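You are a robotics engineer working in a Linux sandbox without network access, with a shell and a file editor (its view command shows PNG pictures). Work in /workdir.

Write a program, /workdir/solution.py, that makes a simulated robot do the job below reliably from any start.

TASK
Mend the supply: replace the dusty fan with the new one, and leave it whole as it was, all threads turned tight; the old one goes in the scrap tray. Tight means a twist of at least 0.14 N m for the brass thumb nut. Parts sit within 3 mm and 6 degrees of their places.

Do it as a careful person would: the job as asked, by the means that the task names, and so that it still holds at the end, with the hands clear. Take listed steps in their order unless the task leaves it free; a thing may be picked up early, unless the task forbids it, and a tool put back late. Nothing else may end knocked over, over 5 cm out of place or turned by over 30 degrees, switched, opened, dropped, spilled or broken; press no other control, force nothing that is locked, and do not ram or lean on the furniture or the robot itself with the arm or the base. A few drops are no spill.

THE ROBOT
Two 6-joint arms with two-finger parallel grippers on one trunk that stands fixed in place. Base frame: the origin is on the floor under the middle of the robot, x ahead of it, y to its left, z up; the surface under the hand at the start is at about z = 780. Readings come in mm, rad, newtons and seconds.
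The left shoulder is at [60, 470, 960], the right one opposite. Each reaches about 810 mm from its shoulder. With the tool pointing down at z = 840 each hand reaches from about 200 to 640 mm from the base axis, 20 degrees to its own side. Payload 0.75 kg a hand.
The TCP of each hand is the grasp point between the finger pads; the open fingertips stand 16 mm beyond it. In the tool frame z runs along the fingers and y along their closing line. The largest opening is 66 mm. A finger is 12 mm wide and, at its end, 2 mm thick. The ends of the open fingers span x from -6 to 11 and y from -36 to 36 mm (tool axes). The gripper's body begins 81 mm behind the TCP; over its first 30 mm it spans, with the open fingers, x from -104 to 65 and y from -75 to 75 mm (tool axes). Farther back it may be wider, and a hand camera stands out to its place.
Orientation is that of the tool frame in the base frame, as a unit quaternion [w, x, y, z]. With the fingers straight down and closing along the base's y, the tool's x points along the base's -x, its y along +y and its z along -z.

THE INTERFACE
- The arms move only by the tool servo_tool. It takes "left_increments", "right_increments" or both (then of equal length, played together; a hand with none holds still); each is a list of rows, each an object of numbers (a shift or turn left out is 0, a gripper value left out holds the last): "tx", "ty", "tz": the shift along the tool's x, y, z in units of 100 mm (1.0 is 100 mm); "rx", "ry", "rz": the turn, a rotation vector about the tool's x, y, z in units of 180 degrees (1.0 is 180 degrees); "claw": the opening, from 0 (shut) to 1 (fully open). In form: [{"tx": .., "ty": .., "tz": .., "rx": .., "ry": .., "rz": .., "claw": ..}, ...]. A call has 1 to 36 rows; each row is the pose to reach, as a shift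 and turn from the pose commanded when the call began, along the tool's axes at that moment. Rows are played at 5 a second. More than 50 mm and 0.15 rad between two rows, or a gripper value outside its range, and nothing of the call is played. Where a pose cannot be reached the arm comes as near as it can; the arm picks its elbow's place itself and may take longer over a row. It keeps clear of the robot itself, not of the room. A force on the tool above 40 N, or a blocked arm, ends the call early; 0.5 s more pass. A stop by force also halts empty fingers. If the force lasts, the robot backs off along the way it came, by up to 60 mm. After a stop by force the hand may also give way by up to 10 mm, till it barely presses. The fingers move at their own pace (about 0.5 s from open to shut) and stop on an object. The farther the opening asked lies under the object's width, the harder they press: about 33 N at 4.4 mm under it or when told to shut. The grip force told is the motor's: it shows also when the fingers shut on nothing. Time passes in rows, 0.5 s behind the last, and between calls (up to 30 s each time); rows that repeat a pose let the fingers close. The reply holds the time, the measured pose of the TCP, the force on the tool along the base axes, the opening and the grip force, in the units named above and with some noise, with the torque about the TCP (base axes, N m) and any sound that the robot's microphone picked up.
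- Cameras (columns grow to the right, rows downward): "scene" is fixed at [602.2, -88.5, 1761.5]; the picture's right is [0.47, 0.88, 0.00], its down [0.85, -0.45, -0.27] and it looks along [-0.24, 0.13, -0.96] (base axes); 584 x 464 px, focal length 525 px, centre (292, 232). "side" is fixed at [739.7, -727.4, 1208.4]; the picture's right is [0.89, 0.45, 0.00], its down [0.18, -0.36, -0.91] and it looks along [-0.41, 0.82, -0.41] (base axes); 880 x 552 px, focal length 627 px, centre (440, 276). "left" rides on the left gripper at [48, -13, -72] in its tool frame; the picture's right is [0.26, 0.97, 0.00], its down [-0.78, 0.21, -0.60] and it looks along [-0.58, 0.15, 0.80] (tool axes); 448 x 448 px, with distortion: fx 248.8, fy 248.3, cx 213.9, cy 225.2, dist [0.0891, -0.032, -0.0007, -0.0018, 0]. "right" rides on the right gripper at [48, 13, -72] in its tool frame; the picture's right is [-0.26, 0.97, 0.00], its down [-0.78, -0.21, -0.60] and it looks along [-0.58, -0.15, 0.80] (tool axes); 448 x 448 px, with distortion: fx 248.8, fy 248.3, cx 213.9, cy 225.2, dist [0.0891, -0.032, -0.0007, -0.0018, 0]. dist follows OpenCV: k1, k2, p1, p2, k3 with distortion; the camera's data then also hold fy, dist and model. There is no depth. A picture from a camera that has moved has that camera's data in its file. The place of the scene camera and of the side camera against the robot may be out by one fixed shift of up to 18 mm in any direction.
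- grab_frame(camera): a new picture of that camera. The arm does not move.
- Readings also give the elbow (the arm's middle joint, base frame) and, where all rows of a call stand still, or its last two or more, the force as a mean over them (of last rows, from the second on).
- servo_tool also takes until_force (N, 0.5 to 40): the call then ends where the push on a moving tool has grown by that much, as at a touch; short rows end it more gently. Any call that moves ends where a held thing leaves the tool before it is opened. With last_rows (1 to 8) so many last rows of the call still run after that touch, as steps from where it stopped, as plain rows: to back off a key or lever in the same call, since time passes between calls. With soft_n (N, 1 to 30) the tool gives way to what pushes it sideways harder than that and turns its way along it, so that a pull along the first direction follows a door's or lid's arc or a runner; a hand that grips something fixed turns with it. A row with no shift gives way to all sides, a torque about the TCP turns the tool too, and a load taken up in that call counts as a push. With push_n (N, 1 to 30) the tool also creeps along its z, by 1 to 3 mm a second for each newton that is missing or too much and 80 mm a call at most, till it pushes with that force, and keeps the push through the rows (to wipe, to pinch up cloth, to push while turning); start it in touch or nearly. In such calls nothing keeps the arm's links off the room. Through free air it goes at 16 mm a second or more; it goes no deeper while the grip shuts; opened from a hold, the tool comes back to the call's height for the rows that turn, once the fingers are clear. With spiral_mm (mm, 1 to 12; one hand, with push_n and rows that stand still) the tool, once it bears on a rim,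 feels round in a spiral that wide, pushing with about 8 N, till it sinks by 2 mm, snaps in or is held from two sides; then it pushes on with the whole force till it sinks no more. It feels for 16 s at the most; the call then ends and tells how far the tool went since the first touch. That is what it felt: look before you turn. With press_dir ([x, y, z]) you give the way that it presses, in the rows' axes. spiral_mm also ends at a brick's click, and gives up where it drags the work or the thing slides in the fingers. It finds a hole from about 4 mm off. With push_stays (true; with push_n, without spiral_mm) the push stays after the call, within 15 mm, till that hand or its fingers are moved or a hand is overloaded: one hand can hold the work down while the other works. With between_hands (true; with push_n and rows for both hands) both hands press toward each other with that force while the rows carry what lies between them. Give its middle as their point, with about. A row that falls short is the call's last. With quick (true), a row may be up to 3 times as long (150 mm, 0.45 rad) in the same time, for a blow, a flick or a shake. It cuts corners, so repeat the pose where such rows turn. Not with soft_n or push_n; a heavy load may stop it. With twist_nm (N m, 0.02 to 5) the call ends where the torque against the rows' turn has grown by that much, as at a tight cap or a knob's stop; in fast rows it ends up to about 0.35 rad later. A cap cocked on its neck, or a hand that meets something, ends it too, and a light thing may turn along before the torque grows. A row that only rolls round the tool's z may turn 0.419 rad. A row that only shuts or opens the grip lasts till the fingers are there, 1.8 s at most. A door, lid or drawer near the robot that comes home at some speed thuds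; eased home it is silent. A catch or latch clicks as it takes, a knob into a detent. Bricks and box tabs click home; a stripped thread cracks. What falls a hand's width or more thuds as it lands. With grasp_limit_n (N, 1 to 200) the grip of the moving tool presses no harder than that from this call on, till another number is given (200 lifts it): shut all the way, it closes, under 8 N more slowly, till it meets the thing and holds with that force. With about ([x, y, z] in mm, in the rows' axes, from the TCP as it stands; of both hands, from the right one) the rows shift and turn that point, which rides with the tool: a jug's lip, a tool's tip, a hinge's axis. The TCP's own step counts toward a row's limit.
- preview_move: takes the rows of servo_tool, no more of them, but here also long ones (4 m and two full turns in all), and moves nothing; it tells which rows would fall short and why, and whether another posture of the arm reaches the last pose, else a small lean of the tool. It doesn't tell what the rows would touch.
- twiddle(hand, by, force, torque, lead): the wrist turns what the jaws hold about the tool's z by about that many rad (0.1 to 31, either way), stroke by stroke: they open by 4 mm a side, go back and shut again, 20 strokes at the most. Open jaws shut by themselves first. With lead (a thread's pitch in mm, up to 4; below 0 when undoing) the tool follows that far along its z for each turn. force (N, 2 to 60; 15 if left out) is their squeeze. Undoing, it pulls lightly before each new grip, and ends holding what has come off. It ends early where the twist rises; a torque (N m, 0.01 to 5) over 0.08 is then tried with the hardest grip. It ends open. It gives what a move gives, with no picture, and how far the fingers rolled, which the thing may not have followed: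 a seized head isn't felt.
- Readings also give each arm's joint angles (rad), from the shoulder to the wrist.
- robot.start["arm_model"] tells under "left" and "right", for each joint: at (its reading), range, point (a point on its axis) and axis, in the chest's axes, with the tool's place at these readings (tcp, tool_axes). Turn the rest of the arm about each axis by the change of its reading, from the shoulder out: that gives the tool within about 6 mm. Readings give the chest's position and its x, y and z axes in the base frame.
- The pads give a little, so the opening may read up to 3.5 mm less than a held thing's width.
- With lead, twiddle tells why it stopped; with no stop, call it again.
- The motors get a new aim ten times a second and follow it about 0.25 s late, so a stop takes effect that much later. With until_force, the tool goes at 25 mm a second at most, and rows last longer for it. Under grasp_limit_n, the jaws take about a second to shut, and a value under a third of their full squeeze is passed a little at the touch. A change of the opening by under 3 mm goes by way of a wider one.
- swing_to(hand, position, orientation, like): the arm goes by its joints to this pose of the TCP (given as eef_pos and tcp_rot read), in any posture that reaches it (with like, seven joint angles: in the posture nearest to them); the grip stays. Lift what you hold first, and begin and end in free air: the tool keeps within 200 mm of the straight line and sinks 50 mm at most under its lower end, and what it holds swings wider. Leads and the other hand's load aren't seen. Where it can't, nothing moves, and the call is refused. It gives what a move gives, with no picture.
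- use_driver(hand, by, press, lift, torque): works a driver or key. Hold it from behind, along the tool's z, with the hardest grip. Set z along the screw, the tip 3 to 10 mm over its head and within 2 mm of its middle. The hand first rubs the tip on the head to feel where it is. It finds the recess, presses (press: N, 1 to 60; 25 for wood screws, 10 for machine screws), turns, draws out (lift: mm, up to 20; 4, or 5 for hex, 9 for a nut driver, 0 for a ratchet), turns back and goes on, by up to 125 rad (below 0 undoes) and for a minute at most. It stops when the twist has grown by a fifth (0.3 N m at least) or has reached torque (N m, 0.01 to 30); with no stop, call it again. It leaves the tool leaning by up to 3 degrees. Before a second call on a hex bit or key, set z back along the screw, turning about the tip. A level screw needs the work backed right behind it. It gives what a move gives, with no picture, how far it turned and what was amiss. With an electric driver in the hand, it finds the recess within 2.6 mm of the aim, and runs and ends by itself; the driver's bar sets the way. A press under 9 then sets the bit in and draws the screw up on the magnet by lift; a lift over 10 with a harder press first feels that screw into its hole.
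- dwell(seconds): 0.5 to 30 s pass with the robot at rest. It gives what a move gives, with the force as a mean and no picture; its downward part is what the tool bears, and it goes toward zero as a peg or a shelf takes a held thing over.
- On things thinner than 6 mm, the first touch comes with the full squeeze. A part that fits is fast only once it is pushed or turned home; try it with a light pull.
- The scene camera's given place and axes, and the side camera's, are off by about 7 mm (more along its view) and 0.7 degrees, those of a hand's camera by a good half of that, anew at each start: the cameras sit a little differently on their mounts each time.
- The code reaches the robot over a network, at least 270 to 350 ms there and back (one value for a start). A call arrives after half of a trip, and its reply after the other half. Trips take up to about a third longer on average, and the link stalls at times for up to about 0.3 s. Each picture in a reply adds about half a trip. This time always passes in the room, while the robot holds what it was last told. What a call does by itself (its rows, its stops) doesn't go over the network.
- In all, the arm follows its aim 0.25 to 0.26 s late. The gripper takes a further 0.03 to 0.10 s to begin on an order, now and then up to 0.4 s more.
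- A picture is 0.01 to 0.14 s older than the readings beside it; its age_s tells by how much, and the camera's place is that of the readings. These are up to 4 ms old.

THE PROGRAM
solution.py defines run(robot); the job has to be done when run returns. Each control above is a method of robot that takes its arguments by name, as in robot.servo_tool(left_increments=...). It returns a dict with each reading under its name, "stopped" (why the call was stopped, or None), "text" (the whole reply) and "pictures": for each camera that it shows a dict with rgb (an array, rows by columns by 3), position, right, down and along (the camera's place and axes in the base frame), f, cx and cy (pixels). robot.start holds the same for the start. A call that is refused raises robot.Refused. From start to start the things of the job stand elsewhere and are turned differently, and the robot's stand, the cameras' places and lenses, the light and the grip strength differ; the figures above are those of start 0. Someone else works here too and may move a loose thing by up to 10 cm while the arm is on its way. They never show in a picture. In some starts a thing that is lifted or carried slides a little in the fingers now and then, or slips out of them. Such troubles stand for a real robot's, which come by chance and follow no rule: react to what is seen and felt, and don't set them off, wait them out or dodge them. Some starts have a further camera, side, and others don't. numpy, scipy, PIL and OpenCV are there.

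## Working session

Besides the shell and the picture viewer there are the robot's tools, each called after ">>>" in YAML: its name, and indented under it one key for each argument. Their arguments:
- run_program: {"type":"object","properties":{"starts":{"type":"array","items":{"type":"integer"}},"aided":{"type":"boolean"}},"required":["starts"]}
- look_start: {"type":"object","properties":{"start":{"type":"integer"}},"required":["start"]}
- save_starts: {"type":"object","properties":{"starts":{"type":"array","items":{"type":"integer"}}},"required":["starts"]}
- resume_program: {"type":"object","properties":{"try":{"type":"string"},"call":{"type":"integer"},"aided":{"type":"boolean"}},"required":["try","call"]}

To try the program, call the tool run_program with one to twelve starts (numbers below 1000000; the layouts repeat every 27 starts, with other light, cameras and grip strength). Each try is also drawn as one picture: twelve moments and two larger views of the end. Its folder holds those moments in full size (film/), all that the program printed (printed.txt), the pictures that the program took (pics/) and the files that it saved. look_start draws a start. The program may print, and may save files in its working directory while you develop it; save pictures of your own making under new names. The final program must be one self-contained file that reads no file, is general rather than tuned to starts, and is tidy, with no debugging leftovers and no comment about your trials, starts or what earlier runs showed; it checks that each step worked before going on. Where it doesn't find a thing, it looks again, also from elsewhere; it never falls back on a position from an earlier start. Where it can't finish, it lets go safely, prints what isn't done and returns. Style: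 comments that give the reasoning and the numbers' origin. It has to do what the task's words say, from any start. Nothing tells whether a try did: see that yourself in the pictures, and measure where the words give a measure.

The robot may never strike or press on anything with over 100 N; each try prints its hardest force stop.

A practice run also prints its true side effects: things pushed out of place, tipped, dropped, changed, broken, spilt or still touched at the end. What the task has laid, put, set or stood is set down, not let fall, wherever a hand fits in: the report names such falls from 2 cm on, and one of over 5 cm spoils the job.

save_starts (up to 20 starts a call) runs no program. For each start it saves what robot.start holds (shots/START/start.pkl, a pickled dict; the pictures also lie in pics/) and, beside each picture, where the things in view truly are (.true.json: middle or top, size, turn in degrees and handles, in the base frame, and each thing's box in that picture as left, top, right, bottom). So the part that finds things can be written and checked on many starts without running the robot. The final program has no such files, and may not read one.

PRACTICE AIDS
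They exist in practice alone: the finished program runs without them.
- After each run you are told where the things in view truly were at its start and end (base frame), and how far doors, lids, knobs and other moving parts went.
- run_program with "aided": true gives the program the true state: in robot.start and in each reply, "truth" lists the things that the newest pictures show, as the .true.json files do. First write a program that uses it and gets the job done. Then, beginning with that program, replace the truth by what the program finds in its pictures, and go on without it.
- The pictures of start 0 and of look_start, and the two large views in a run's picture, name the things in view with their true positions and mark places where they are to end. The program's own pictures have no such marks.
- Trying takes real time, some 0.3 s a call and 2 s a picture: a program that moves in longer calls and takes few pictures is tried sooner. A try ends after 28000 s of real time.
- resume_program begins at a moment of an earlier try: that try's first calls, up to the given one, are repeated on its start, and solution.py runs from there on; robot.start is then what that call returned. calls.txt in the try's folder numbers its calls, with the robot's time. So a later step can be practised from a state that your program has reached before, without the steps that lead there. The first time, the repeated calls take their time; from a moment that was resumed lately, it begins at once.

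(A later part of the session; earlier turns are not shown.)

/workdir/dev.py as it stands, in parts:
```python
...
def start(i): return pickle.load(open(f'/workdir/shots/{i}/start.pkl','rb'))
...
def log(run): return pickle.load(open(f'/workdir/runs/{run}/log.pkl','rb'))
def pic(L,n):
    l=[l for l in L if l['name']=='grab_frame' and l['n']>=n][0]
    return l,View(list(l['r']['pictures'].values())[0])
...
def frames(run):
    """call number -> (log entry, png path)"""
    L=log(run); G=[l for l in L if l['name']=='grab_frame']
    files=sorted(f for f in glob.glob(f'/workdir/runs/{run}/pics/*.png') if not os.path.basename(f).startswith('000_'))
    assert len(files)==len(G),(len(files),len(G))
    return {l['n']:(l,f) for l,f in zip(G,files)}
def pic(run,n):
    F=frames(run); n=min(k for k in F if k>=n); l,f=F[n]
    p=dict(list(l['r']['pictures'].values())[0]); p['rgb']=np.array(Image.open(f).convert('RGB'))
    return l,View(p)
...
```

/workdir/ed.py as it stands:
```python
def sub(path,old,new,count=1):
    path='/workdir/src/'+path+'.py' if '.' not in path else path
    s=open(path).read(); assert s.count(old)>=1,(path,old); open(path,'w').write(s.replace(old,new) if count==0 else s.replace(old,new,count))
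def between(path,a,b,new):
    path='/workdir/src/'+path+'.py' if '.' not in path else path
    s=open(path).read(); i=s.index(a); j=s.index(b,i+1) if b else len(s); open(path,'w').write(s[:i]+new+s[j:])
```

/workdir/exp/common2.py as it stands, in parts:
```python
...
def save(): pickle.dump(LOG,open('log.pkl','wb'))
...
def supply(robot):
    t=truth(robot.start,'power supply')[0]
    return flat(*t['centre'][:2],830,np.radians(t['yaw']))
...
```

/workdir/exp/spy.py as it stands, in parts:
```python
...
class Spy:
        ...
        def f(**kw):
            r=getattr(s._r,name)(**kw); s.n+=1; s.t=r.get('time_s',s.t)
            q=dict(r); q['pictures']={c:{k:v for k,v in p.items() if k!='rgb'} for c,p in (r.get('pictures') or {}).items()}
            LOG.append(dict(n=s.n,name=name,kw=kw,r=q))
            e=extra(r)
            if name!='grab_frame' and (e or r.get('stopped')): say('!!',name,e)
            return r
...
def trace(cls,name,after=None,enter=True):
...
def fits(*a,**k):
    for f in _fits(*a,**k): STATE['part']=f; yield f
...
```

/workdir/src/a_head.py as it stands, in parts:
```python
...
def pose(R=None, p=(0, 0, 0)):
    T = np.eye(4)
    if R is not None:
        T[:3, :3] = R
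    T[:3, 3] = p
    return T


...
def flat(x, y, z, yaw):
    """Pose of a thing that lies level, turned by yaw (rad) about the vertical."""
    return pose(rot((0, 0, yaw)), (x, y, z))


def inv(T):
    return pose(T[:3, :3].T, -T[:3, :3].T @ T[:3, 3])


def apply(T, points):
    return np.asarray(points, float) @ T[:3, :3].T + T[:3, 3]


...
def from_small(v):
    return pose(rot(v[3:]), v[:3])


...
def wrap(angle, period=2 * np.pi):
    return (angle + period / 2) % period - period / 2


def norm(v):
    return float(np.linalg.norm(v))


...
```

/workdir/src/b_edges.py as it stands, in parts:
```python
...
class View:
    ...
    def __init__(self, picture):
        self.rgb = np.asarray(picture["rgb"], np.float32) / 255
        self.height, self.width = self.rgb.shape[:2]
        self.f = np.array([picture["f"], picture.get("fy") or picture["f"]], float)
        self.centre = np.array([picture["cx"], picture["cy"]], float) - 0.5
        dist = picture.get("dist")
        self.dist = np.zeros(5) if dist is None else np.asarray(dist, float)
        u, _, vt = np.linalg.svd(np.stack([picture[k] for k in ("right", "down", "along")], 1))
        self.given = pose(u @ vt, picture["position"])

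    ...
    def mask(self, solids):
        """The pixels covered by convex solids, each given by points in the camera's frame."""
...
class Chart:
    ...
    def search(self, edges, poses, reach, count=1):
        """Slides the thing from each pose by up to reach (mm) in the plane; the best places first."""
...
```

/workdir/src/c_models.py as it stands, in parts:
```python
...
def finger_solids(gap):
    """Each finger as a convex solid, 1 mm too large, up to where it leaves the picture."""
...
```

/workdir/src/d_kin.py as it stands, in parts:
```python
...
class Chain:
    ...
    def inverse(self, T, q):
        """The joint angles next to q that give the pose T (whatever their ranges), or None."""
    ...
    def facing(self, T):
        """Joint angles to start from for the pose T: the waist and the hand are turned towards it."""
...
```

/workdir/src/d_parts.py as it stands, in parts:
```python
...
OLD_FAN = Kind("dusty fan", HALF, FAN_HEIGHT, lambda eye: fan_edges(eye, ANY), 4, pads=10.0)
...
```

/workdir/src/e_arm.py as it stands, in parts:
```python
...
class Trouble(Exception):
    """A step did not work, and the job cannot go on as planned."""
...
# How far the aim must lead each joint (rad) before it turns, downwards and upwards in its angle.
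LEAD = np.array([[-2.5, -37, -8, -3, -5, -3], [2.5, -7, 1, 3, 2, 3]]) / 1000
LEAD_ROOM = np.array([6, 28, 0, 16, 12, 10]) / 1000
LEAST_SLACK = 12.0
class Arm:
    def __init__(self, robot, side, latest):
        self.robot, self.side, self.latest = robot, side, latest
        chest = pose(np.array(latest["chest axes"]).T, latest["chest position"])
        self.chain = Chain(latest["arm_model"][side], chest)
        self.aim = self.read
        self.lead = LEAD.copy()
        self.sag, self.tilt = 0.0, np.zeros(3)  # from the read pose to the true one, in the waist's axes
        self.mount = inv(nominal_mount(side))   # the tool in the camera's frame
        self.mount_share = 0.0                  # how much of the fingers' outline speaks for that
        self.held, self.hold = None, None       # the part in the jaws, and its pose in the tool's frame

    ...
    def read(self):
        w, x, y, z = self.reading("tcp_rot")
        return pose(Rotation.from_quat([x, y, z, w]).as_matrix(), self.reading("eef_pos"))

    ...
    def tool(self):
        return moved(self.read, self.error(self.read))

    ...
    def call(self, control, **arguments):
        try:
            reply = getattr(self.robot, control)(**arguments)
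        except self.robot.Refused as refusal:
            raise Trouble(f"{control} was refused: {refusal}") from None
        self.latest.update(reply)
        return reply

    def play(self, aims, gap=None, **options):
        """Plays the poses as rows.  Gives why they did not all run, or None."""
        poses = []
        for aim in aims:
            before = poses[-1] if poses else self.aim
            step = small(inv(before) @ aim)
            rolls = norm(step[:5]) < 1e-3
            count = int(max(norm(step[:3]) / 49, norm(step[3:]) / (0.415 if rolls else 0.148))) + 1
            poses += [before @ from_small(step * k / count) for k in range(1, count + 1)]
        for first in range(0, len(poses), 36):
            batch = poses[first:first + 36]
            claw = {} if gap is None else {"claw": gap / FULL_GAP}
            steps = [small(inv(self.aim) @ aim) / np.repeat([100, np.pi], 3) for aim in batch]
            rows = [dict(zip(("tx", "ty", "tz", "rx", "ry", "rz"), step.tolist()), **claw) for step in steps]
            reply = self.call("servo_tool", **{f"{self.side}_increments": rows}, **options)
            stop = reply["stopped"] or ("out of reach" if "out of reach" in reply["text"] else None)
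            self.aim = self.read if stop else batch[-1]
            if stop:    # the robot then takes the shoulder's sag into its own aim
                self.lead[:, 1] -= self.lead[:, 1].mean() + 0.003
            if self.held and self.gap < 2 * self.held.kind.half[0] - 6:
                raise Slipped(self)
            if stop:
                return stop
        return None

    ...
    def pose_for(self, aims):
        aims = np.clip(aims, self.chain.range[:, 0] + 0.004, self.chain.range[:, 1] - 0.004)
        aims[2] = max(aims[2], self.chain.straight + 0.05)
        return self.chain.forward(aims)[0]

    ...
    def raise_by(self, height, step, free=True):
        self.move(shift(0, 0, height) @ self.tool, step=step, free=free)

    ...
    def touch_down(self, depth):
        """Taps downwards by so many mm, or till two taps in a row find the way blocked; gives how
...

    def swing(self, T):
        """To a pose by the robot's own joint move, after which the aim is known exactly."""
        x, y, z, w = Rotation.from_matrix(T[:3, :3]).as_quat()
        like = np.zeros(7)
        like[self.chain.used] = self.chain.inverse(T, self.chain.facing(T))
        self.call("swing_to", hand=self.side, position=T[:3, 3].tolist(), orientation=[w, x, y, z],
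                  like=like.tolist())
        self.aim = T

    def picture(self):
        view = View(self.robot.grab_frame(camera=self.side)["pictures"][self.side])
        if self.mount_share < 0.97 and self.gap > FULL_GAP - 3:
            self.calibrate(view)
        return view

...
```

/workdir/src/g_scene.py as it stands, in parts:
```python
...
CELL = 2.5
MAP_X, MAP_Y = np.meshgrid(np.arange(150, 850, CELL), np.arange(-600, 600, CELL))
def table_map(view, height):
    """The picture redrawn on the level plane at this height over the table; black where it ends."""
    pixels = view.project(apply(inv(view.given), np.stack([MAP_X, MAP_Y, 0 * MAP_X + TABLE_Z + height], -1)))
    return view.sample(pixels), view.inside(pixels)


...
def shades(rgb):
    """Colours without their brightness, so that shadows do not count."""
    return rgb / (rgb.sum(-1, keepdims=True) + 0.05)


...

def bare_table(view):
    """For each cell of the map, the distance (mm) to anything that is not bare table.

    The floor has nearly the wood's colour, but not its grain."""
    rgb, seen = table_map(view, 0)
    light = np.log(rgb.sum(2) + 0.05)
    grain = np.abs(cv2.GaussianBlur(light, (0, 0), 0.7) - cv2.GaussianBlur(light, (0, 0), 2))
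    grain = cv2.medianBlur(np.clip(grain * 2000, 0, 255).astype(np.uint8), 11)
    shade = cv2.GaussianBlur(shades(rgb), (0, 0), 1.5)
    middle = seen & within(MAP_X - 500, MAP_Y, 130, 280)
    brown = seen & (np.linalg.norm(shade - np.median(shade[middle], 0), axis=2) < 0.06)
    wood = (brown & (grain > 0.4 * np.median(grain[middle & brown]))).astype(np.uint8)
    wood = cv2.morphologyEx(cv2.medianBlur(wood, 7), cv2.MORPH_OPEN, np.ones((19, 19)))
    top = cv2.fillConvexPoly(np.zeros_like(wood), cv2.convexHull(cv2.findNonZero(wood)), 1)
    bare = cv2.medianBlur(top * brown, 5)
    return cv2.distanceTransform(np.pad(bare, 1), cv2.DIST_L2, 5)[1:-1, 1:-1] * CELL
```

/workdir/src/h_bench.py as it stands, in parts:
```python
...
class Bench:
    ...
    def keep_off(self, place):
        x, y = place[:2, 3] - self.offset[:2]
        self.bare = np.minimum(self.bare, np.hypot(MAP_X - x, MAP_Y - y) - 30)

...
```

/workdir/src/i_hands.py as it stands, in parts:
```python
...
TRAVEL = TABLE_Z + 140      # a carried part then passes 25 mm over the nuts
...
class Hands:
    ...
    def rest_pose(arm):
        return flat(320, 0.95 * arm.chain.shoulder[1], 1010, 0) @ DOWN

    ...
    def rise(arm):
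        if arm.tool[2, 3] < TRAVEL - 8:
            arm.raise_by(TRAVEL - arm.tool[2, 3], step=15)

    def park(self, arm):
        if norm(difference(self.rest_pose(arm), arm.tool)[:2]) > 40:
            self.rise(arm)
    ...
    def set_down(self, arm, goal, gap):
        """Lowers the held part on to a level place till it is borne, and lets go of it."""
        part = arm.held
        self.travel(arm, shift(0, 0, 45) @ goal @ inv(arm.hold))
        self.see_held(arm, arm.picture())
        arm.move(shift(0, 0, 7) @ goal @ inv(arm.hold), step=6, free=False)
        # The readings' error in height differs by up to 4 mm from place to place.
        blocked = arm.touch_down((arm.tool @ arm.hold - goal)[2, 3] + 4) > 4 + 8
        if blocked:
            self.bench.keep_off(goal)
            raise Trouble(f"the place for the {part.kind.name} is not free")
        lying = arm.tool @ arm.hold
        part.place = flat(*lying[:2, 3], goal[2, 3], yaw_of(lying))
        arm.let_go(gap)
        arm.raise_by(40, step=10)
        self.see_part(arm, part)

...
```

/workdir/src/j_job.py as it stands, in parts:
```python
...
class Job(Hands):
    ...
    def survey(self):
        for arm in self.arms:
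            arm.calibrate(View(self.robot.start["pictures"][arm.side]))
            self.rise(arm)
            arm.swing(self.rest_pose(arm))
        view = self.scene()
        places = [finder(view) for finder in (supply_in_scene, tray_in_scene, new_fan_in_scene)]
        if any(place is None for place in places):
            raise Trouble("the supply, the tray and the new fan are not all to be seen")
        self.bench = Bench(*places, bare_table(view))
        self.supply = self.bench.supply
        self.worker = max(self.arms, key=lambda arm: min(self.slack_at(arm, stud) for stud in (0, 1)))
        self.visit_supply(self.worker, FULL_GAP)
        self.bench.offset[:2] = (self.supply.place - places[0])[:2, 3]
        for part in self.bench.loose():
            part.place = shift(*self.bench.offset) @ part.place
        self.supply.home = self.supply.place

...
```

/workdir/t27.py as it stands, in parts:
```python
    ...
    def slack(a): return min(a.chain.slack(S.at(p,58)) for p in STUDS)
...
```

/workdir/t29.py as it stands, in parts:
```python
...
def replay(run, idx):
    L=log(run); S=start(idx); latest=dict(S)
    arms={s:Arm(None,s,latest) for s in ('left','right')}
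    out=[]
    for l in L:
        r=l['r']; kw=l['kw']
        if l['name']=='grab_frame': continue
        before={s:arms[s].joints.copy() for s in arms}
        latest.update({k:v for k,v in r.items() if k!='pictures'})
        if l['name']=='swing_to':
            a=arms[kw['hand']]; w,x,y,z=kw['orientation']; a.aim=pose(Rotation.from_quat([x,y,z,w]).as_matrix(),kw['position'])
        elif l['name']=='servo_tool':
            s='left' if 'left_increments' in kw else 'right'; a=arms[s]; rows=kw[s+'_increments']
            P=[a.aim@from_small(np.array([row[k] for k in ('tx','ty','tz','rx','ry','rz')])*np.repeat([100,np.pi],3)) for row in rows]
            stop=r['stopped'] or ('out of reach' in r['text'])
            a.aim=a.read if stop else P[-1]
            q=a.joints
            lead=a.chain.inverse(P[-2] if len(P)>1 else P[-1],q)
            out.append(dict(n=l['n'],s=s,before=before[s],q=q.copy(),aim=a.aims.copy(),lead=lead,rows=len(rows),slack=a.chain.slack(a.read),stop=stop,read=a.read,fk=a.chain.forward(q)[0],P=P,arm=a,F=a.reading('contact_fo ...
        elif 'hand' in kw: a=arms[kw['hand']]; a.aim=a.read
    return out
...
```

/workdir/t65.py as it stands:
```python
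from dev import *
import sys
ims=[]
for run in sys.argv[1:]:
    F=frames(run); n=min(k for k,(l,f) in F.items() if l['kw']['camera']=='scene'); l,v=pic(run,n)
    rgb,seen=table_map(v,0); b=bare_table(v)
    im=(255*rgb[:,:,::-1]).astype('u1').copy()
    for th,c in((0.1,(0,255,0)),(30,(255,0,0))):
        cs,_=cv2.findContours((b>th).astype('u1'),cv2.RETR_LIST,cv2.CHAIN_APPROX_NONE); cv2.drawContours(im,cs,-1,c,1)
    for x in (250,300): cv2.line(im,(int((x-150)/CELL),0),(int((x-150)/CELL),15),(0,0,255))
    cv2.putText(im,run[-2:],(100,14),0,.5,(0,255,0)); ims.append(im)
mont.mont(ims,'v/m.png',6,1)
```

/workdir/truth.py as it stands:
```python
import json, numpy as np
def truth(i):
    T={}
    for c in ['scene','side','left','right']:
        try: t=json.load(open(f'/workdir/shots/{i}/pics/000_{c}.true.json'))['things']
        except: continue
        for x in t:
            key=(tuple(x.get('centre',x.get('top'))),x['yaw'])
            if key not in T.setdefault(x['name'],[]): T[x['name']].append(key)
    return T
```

```bash
cd /workdir
cat > t66.py <<'E'
# joint lag (aim - joint) at the end of each call, by direction
from dev import *
rows=[]
for d in sorted(glob.glob('runs/014_start*')):
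    run=d.split('/')[1]; L=log(run); s=start(0); latest=dict(s)
    arms={x:Arm(None,x,latest) for x in('left','right')}; aim={}; prev={}; lastq={}
    for l in L:
        r=l['r']
        if l['name']=='grab_frame': continue
        latest.update(r)
        if l['name']=='swing_to':
            w,x,y,z=l['kw']['orientation']; side=l['kw']['hand']; aim[side]=pose(Rotation.from_quat([x,y,z,w]).as_matrix(),l['kw']['position']); prev[side]=arms[side].joints; continue
        side='left' if 'left_increments' in l['kw'] else 'right'
        if side not in aim: continue
        if r['stopped'] or 'out of reach' in r['text']: break
        a=arms[side]; R=l['kw'][side+'_increments']
        P=[aim[side]@from_small(np.array([x[k] for k in("tx","ty","tz","rx","ry","rz")])*np.repeat([100,np.pi],3)) for x in R]
        aim[side]=P[-1]; q=a.joints
        if len(P)>=4:
            A=a.chain.inverse(P[-2],q)
            if A is not None: rows.append(np.r_[int(run[-2:]),l['n'],side=='left',a.chain.slack(a.read),a.read[2,3],q-prev[side],wrap(A-q),q,len(P)])
        prev[side]=q
rows=np.array(rows); np.save('lags.npy',rows); print(rows.shape)
for j in range(5):
    for name,sel in (('-big',rows[:,5+j]<-0.03),('-small',(rows[:,5+j]<-0.001)&(rows[:,5+j]>-0.012)),('+small',(rows[:,5+j]>0.001)&(rows[:,5+j]<0.012)),('+big',rows[:,5+j]>0.03)):
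        x=rows[sel,11+j]*1000; runs=rows[sel,0]
        within=np.concatenate([x[runs==k]-np.median(x[runs==k]) for k in np.unique(runs)])
        print('j',j+1,name,sel.sum(),np.percentile(x,[5,25,50,75,95]).round(1),'within sd',(1.48*np.median(np.abs(within))).round(1))
for lo,hi in((10,25),(25,45),(45,80),(80,150),(150,300)):
    s=(rows[:,3]>lo)&(rows[:,3]<=hi)
    print('slack',lo,hi,*[f'j{j+1} {np.median(rows[s&(rows[:,5+j]<-0.02),11+j])*1000:.0f} {np.median(rows[s&(rows[:,5+j]>0.02),11+j])*1000:.0f}' for j in (1,2,4)])
E
python3 t66.py
```

```text
(3285, 24)
j 1 -big 139 [-5.  -3.  -0.9  0.4  3. ] within sd 2.3
j 1 -small 764 [-4.5 -2.6 -1.4 -0.1  2.2] within sd 1.8
j 1 +small 748 [-3.  -0.6  0.5  1.8  3.8] within sd 1.8
j 1 +big 143 [-3.8 -1.9 -0.3  1.9  3.6] within sd 2.7
j 2 -big 458 [-43.3 -35.7 -31.6 -26.3 -11.9] within sd 6.6
j 2 -small 468 [-42.9 -35.5 -22.2 -18.9  -8.9] within sd 8.6
j 2 +small 579 [-16.   -7.7  -4.3  -0.9   4.1] within sd 4.6
j 2 +big 501 [-11.9  -7.3  -4.5  -2.    2.1] within sd 3.5
j 3 -big 521 [-25.1 -17.1 -12.   -7.    2.3] within sd 6.5
j 3 -small 556 [-17.5 -11.8  -7.   -3.3   3.9] within sd 4.8
j 3 +small 579 [-17.3 -12.   -8.   -4.3   0.6] within sd 4.4
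j 3 +big 525 [-16.   -8.8  -4.6  -1.7   3.1] within sd 4.9
j 4 -big 62 [-8.4 -2.2 -0.1  2.4  7.5] within sd 2.8
j 4 -small 956 [-2.5 -0.4  1.   2.2  3.6] within sd 1.8
j 4 +small 889 [-2.6 -0.9  0.1  1.4  3.8] within sd 1.8
j 4 +big 62 [-8.   0.1  2.2  4.8 13.5] within sd 3.0
j 5 -big 695 [-7.6 -4.  -1.5  1.6  5.7] within sd 3.6
j 5 -small 677 [-7.1 -2.8  0.4  3.2  8.2] within sd 3.8
j 5 +small 609 [-8.5 -4.2 -1.4  1.4  5.6] within sd 3.7
j 5 +big 604 [-7.8 -2.3  0.8  3.9  8. ] within sd 4.1
slack 10 25 j2 -27 -6 j3 -8 -8 j5 -1 -0
slack 25 45 j2 -37 -6 j3 -11 -7 j5 -1 0
slack 45 80 j2 -37 -6 j3 -12 -6 j5 -1 1
slack 80 150 j2 -33 -5 j3 -13 -4 j5 -2 1
slack 150 300 j2 -26 -3 j3 -13 -3 j5 -2 1
```

```bash
cd /workdir && cat > t67.py <<'E'
# slides in the jaws, and twist stats
import re,glob,numpy as np,sys
for d in sorted(glob.glob(f'runs/{sys.argv[1]}_start*')):
    prev=None; out=[]; tw=[]; step=''
    for l in open(d+'/trace.txt'):
        m=re.match(r' *(\d+) +([\d.]+) +(gripped|held) [^\[]*\[([^\]]*)\](?: axis \[([^\]]*)\])?',l)
        if m:
            h=np.fromstring(m[4],sep=' '); ax=np.fromstring(m[5],sep=' ') if m[5] else None
            if m[3]=='held' and prev is not None and (np.abs(h-prev[0]).max()>2.3 or (prev[1] is not None and np.abs(ax-prev[1]).max()>3)): out.append(f'{m[1]}:{(h-prev[0]).round(1)}'+('' if prev[1] is None else f'{(ax-prev[1]).round(0)}')+f'+{float(m[2])-t0:.0f}s')
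            if m[3]=='gripped': t0=float(m[2])
            prev=(h,ax)
        m=re.search(r'twist \(.*\) True roll (\S+) gap (\S+) M \[([^\]]*)\]',l)
        if m: tw.append(f'{float(m[1]):.2f}/{np.fromstring(m[3],sep=" ")[2]:.2f}')
    print(d[5:],' '.join(out).replace('[ ','[').replace('  ',' '),'| tw',' '.join(tw))
E
python3 t67.py '01[34]'
```

```text
013_start56 199:[0.9 0. 2.5]+24s 263:[0.5 0.1 6.5]+12s | tw 2.15/-0.21 0.20/-0.03 1.63/-0.11 0.32/-0.09
013_start58  | tw 1.57/-0.14 0.32/-0.06 1.83/-0.22 0.48/-0.16
013_start59  | tw 
013_start62  | tw 2.25/-0.11 0.31/-0.15 1.65/-0.17 0.35/-0.11
013_start63  | tw 1.84/-0.15 0.24/-0.06 1.67/-0.16 0.34/-0.11
013_start65  | tw 1.74/-0.08 0.41/-0.23 2.00/-0.19 -0.03/-0.14
013_start66  | tw 1.77/-0.11 0.55/-0.08 2.02/-0.19 0.13/-0.09
013_start67  | tw 
013_start68  | tw 2.29/-0.17 0.31/-0.04 1.90/-0.16 0.50/-0.06
013_start69  | tw 
013_start70 112:[0. 0.1 2.8][-1. -0.]+15s 140:[0.2 0.1 3.1][-2. -1.]+18s | tw 1.75/-0.15 0.45/-0.18 1.74/-0.13 0.29/-0.10
013_start71 178:[0.6 -0.1 3.3][-2. 1.]+32s | tw 1.85/-0.22 -0.09/-0.06 0.64/-0.18 0.26/-0.20
014_start72  | tw 1.89/-0.10 0.22/-0.06 2.51/-0.20 -0.24/-0.12
014_start73  | tw 2.08/-0.16 0.07/-0.13 2.43/-0.17 0.22/-0.08
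014_start74  | tw 1.87/-0.11 0.56/-0.14 1.43/-0.19 0.25/-0.06
014_start75  | tw 1.40/-0.16 0.18/-0.16 2.25/-0.20 0.58/-0.13
014_start76  | tw 1.74/-0.09 0.47/-0.13 -2.44/-0.10 0.08/-0.18
014_start77  | tw 1.77/-0.20 0.46/-0.06 1.80/-0.19 0.27/-0.17
014_start78  | tw 1.72/-0.09 0.22/-0.16 2.17/-0.12 0.09/-0.07
014_start79 261:[0.9 0.1 4.4]+10s | tw 1.90/-0.16 0.18/-0.15 2.25/-0.14 0.20/-0.22
014_start80 234:[0.9 0. 3.9]+27s 313:[0.5 0.1 2.5]+10s | tw 1.76/-0.16 0.22/-0.20 1.88/-0.18 0.26/-0.09
014_start82  | tw 0.98/-0.18 0.05/-0.03 -1.17/-0.16 0.25/-0.06
014_start84  | tw 2.19/-0.15 0.10/-0.04 2.03/-0.14 0.18/-0.04
014_start86 268:[0.1 0.1 2.4]+11s | tw 1.73/-0.17 0.33/-0.07 2.14/-0.14 0.21/-0.16
```

```bash
cd /workdir && cat > e3.py <<'E'
from ed import *
sub('e_arm',"LEAD = np.array([[-2.5, -37, -8, -3, -5, -3], [2.5, -7, 1, 3, 2, 3]]) / 1000\nLEAD_ROOM = np.array([6, 28, 0, 16, 12, 10]) / 1000",
"LEAD = np.array([[-2.5, -35, -12, -3, -4, -3], [2.5, -5, -4, 3, 3, 3]]) / 1000\nLEAD_ROOM = np.array([6, 40, 0, 16, 16, 10]) / 1000")
sub('e_arm',"        self.lead = LEAD.copy()\n","        self.lead, self.lead_before_stop = LEAD.copy(), None\n")
sub('e_arm','''            if stop:    # the robot then takes the shoulder's sag into its own aim
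                self.lead[:, 1] -= self.lead[:, 1].mean() + 0.003
''','''            if stop:    # the robot now takes the shoulder's sag into its own aim, till the next swing
                if self.lead_before_stop is None:
                    self.lead_before_stop = self.lead.copy()
                self.lead[:, 1] -= self.lead[:, 1].mean() + 0.003
''')
between('e_arm','    def swing(self, T):','    def picture(self):','''    def swing(self, q):
        """To some joint angles by the robot's own joint move, after which the aim is known exactly."""
        lead = self.lead if self.lead_before_stop is None else self.lead_before_stop
        self.lead_before_stop = None
        aim, like = self.pose_for(q + lead.mean(0)), np.zeros(7)
        like[self.chain.used] = q
        x, y, z, w = Rotation.from_matrix(aim[:3, :3]).as_quat()
        self.call("swing_to", hand=self.side, position=aim[:3, 3].tolist(), orientation=[w, x, y, z],
                  like=like.tolist())
        self.aim, self.lead = aim, lead

''')
sub('j_job',"            arm.swing(self.rest_pose(arm))\n","            arm.swing(arm.chain.inverse(self.rest_pose(arm), arm.chain.facing(self.rest_pose(arm))))\n")
sub('i_hands','''            arm.raise_by(TRAVEL - arm.tool[2, 3], step=15)
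''','''            arm.raise_by(TRAVEL - arm.tool[2, 3], step=15)
        if arm.lead_before_stop is not None:
            arm.swing(arm.joints)
''')
sub('i_hands','''        blocked = arm.touch_down((arm.tool @ arm.hold - goal)[2, 3] + 4) > 4 + 8
        if blocked:
            self.bench.keep_off(goal)
            raise Trouble(f"the place for the {part.kind.name} is not free")
''','''        borne_at = arm.touch_down((arm.tool @ arm.hold - goal)[2, 3] + 10) - 10
        if abs(borne_at) > 8:
            self.bench.keep_off(goal)
            raise Trouble(f"the {part.kind.name} is not borne at the height of its place")
''')
between('g_scene','def bare_table(view):',None,'''def best_stretch(votes):
    """The run of cells whose votes add up to the most, less the 4 by which the grain is blurred."""
    total = np.concatenate([[0], np.cumsum(votes)])
    end = (total - np.minimum.accumulate(total)).argmax()
    return slice(total[:end + 1].argmin() + 4, end - 4)


def bare_table(view):
    """For each cell of the map, the distance (mm) to anything that is not bare table.

    The floor has nearly the wood's colour, but not its grain.  The table stands square to the robot."""
    rgb, seen = table_map(view, 0)
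    light = np.log(rgb.sum(2) + 0.05)
    grain = np.abs(cv2.GaussianBlur(light, (0, 0), 0.7) - cv2.GaussianBlur(light, (0, 0), 2))
    grain = cv2.medianBlur(np.clip(grain * 2000, 0, 255).astype(np.uint8), 11)
    shade = cv2.GaussianBlur(shades(rgb), (0, 0), 1.5)
    middle = seen & within(MAP_X - 500, MAP_Y, 130, 280)
    brown = seen & (np.linalg.norm(shade - np.median(shade[middle], 0), axis=2) < 0.06)
    votes = seen * ((brown & (grain > 0.5 * np.median(grain[middle & brown]))) - 0.5)
    columns = best_stretch(votes.sum(0))
    rows = best_stretch(votes[:, columns].sum(1))
    bare = np.zeros(brown.shape, np.uint8)
    bare[rows, columns] = brown[rows, columns]
    return cv2.distanceTransform(np.pad(cv2.medianBlur(bare, 5), 1), cv2.DIST_L2, 5)[1:-1, 1:-1] * CELL
''')
E
python3 e3.py; python3 t65.py $(ls runs | grep 014)
```

```text
(no output)
```

View /workdir/v/m.png

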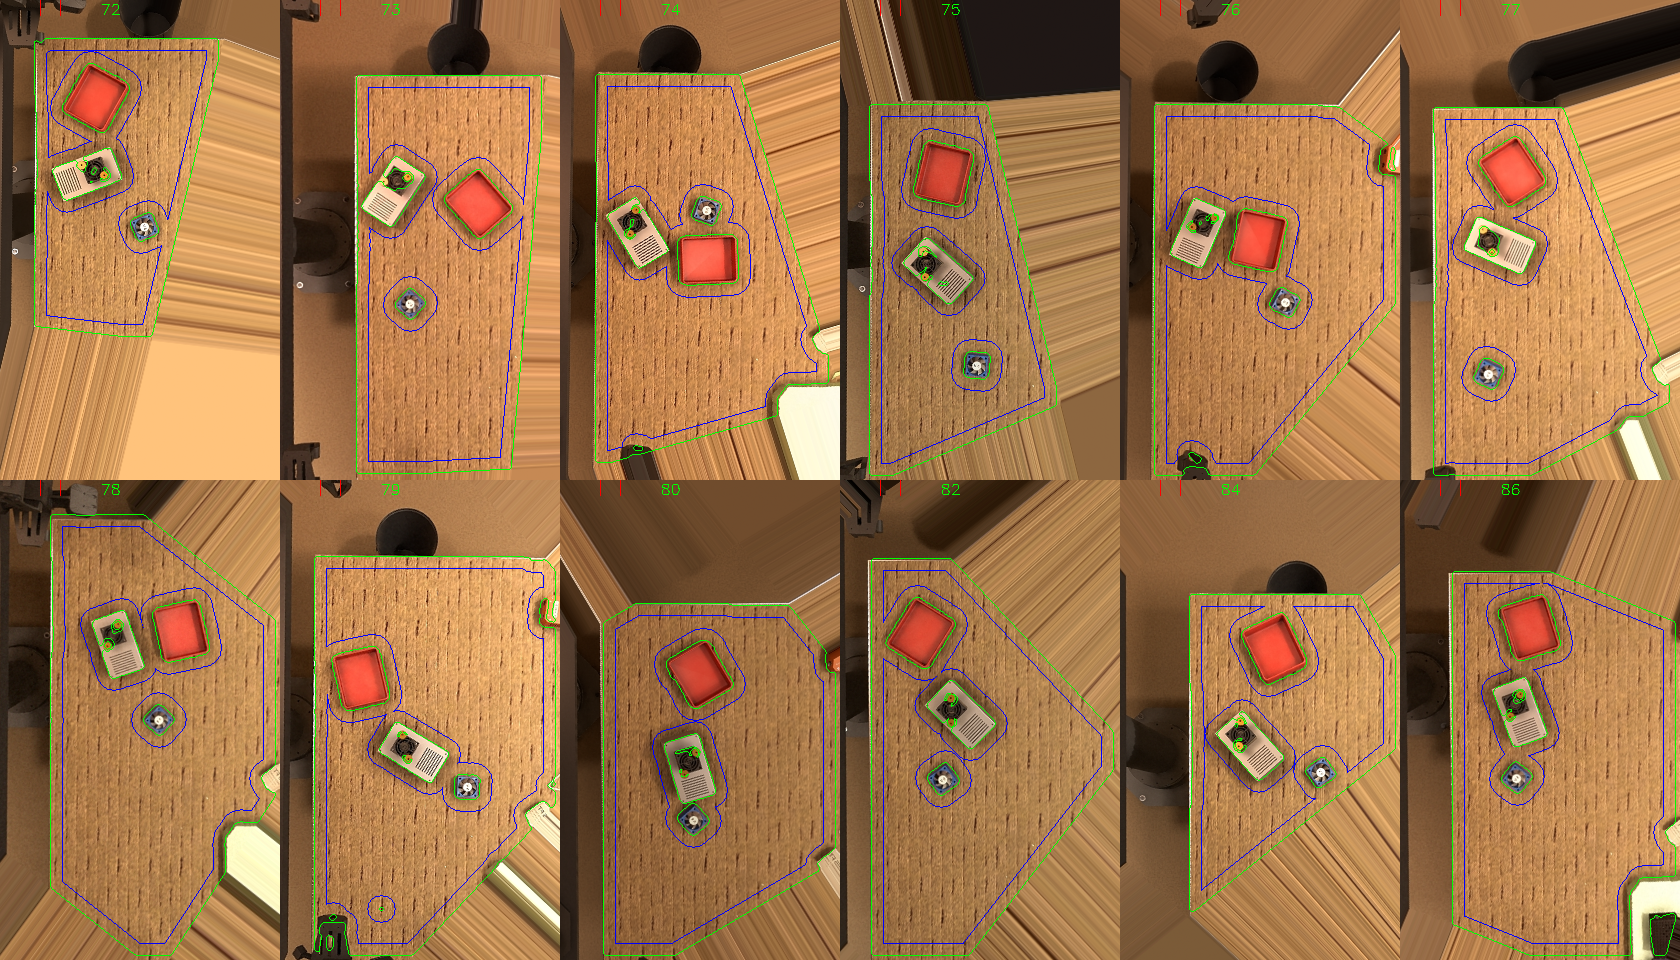

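>>> save_starts:
  starts: [40,41,42,43,44,45,46,47,48,49,50,51,52,53,54,55,57,60,61,64]

```text
shots/40: start.pkl, pics/000_scene.true.json, pics/000_right.true.json, pics/000_left.true.json, pics/000_side.true.json
shots/41: start.pkl, pics/000_scene.true.json, pics/000_right.true.json, pics/000_left.true.json, pics/000_side.true.json
shots/42: start.pkl, pics/000_scene.true.json, pics/000_right.true.json, pics/000_left.true.json, pics/000_side.true.json
shots/43: start.pkl, pics/000_scene.true.json, pics/000_right.true.json, pics/000_left.true.json, pics/000_side.true.json
shots/44: start.pkl, pics/000_scene.true.json, pics/000_right.true.json, pics/000_left.true.json, pics/000_side.true.json
shots/45: start.pkl, pics/000_scene.true.json, pics/000_right.true.json, pics/000_left.true.json, pics/000_side.true.json
shots/46: start.pkl, pics/000_scene.true.json, pics/000_right.true.json, pics/000_left.true.json, pics/000_side.true.json
shots/47: start.pkl, pics/000_scene.true.json, pics/000_right.true.json, pics/000_left.true.json, pics/000_side.true.json
shots/48: start.pkl, pics/000_scene.true.json, pics/000_right.true.json, pics/000_left.true.json, pics/000_side.true.json
shots/49: start.pkl, pics/000_scene.true.json, pics/000_right.true.json, pics/000_left.true.json, pics/000_side.true.json
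shots/50: start.pkl, pics/000_scene.true.json, pics/000_right.true.json, pics/000_left.true.json, pics/000_side.true.json
shots/51: start.pkl, pics/000_scene.true.json, pics/000_right.true.json, pics/000_left.true.json, pics/000_side.true.json
shots/52: start.pkl, pics/000_scene.true.json, pics/000_right.true.json, pics/000_left.true.json, pics/000_side.true.json
shots/53: start.pkl, pics/000_scene.true.json, pics/000_right.true.json, pics/000_left.true.json, pics/000_side.true.json
shots/54: start.pkl, pics/000_scene.true.json, pics/000_right.true.json, pics/000_left.true.json, pics/000_side.true.json
shots/55: start.pkl, pics/000_scene.true.json, pics/000_right.true.json, pics/000_left.true.json, pics/000_side.true.json
shots/57: start.pkl, pics/000_scene.true.json, pics/000_right.true.json, pics/000_left.true.json, pics/000_side.true.json
shots/60: start.pkl, pics/000_scene.true.json, pics/000_right.true.json, pics/000_left.true.json, pics/000_side.true.json
shots/61: start.pkl, pics/000_scene.true.json, pics/000_right.true.json, pics/000_left.true.json, pics/000_side.true.json
shots/64: start.pkl, pics/000_scene.true.json, pics/000_right.true.json, pics/000_left.true.json, pics/000_side.true.json
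```

>>> save_starts:
  starts: [81,83,85,87,88,89,90,91,92,93,94,95,96,97,98,99,100,101,102,103]

```text
shots/81: start.pkl, pics/000_scene.true.json, pics/000_right.true.json, pics/000_left.true.json, pics/000_side.true.json
shots/83: start.pkl, pics/000_scene.true.json, pics/000_right.true.json, pics/000_left.true.json, pics/000_side.true.json
shots/85: start.pkl, pics/000_scene.true.json, pics/000_right.true.json, pics/000_left.true.json, pics/000_side.true.json
shots/87: start.pkl, pics/000_scene.true.json, pics/000_right.true.json, pics/000_left.true.json, pics/000_side.true.json
shots/88: start.pkl, pics/000_scene.true.json, pics/000_right.true.json, pics/000_left.true.json, pics/000_side.true.json
shots/89: start.pkl, pics/000_scene.true.json, pics/000_right.true.json, pics/000_left.true.json, pics/000_side.true.json
shots/90: start.pkl, pics/000_scene.true.json, pics/000_right.true.json, pics/000_left.true.json, pics/000_side.true.json
shots/91: start.pkl, pics/000_scene.true.json, pics/000_right.true.json, pics/000_left.true.json, pics/000_side.true.json
shots/92: start.pkl, pics/000_scene.true.json, pics/000_right.true.json, pics/000_left.true.json, pics/000_side.true.json
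shots/93: start.pkl, pics/000_scene.true.json, pics/000_right.true.json, pics/000_left.true.json, pics/000_side.true.json
shots/94: start.pkl, pics/000_scene.true.json, pics/000_right.true.json, pics/000_left.true.json, pics/000_side.true.json
shots/95: start.pkl, pics/000_scene.true.json, pics/000_right.true.json, pics/000_left.true.json, pics/000_side.true.json
shots/96: start.pkl, pics/000_scene.true.json, pics/000_right.true.json, pics/000_left.true.json, pics/000_side.true.json
shots/97: start.pkl, pics/000_scene.true.json, pics/000_right.true.json, pics/000_left.true.json, pics/000_side.true.json
shots/98: start.pkl, pics/000_scene.true.json, pics/000_right.true.json, pics/000_left.true.json, pics/000_side.true.json
shots/99: start.pkl, pics/000_scene.true.json, pics/000_right.true.json, pics/000_left.true.json, pics/000_side.true.json
shots/100: start.pkl, pics/000_scene.true.json, pics/000_right.true.json, pics/000_left.true.json, pics/000_side.true.json
shots/101: start.pkl, pics/000_scene.true.json, pics/000_right.true.json, pics/000_left.true.json, pics/000_side.true.json
shots/102: start.pkl, pics/000_scene.true.json, pics/000_right.true.json, pics/000_left.true.json, pics/000_side.true.json
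shots/103: start.pkl, pics/000_scene.true.json, pics/000_right.true.json, pics/000_left.true.json, pics/000_side.true.json
```

```bash
cd /workdir && cat truth.py; cat > t68.py <<'E'
# old fan: group marks in all logged views, with variants of the model
from dev import *
import re
out=[]
def guess(l,v,name):
    t=[t for t in l['r']['truth'] if t['name']==name]
    return t and flat(*t[0]['centre'][:2],t[0]['centre'][2]-10,np.radians(t[0]['yaw']))
for d in sorted(glob.glob('runs/01[34]_start*')):
    run=d.split('/')[1]; F=frames(run); mount=None
    ns=[int(l.split()[0]) for l in open(d+'/trace.txt') if 'part dusty' in l or 'see_part the dusty' in l]
    for n in ns:
        l,v=pic(run,n); fits=[f for f in l.get('fits',[]) if f['kind']=='dusty fan']
        if fits: mount,gap=fits[0]['mount'],fits[0]['gap']; T=fits[0]['T']
        elif run[-2:]=='73':
            G=guess(l,v,'dusty fan'); T=inv(v.given)@G
            T=max(OLD_FAN.fits(v,T,v.mask([apply(mount,s) for s in finger_solids(66)]),30,(30,30,6,2,2,10),15),key=lambda f:f.score).T
        else: continue
        out.append((run,n,T,mount,gap))
pickle.dump(out,open('oldfan.pkl','wb')); print(len(out))
E
python3 t68.py
```

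```text
import json, numpy as np
def truth(i):
    T={}
    for c in ['scene','side','left','right']:
        try: t=json.load(open(f'/workdir/shots/{i}/pics/000_{c}.true.json'))['things']
        except: continue
        for x in t:
            key=(tuple(x.get('centre',x.get('top'))),x['yaw'])
            if key not in T.setdefault(x['name'],[]): T[x['name']].append(key)
    return T
143
```

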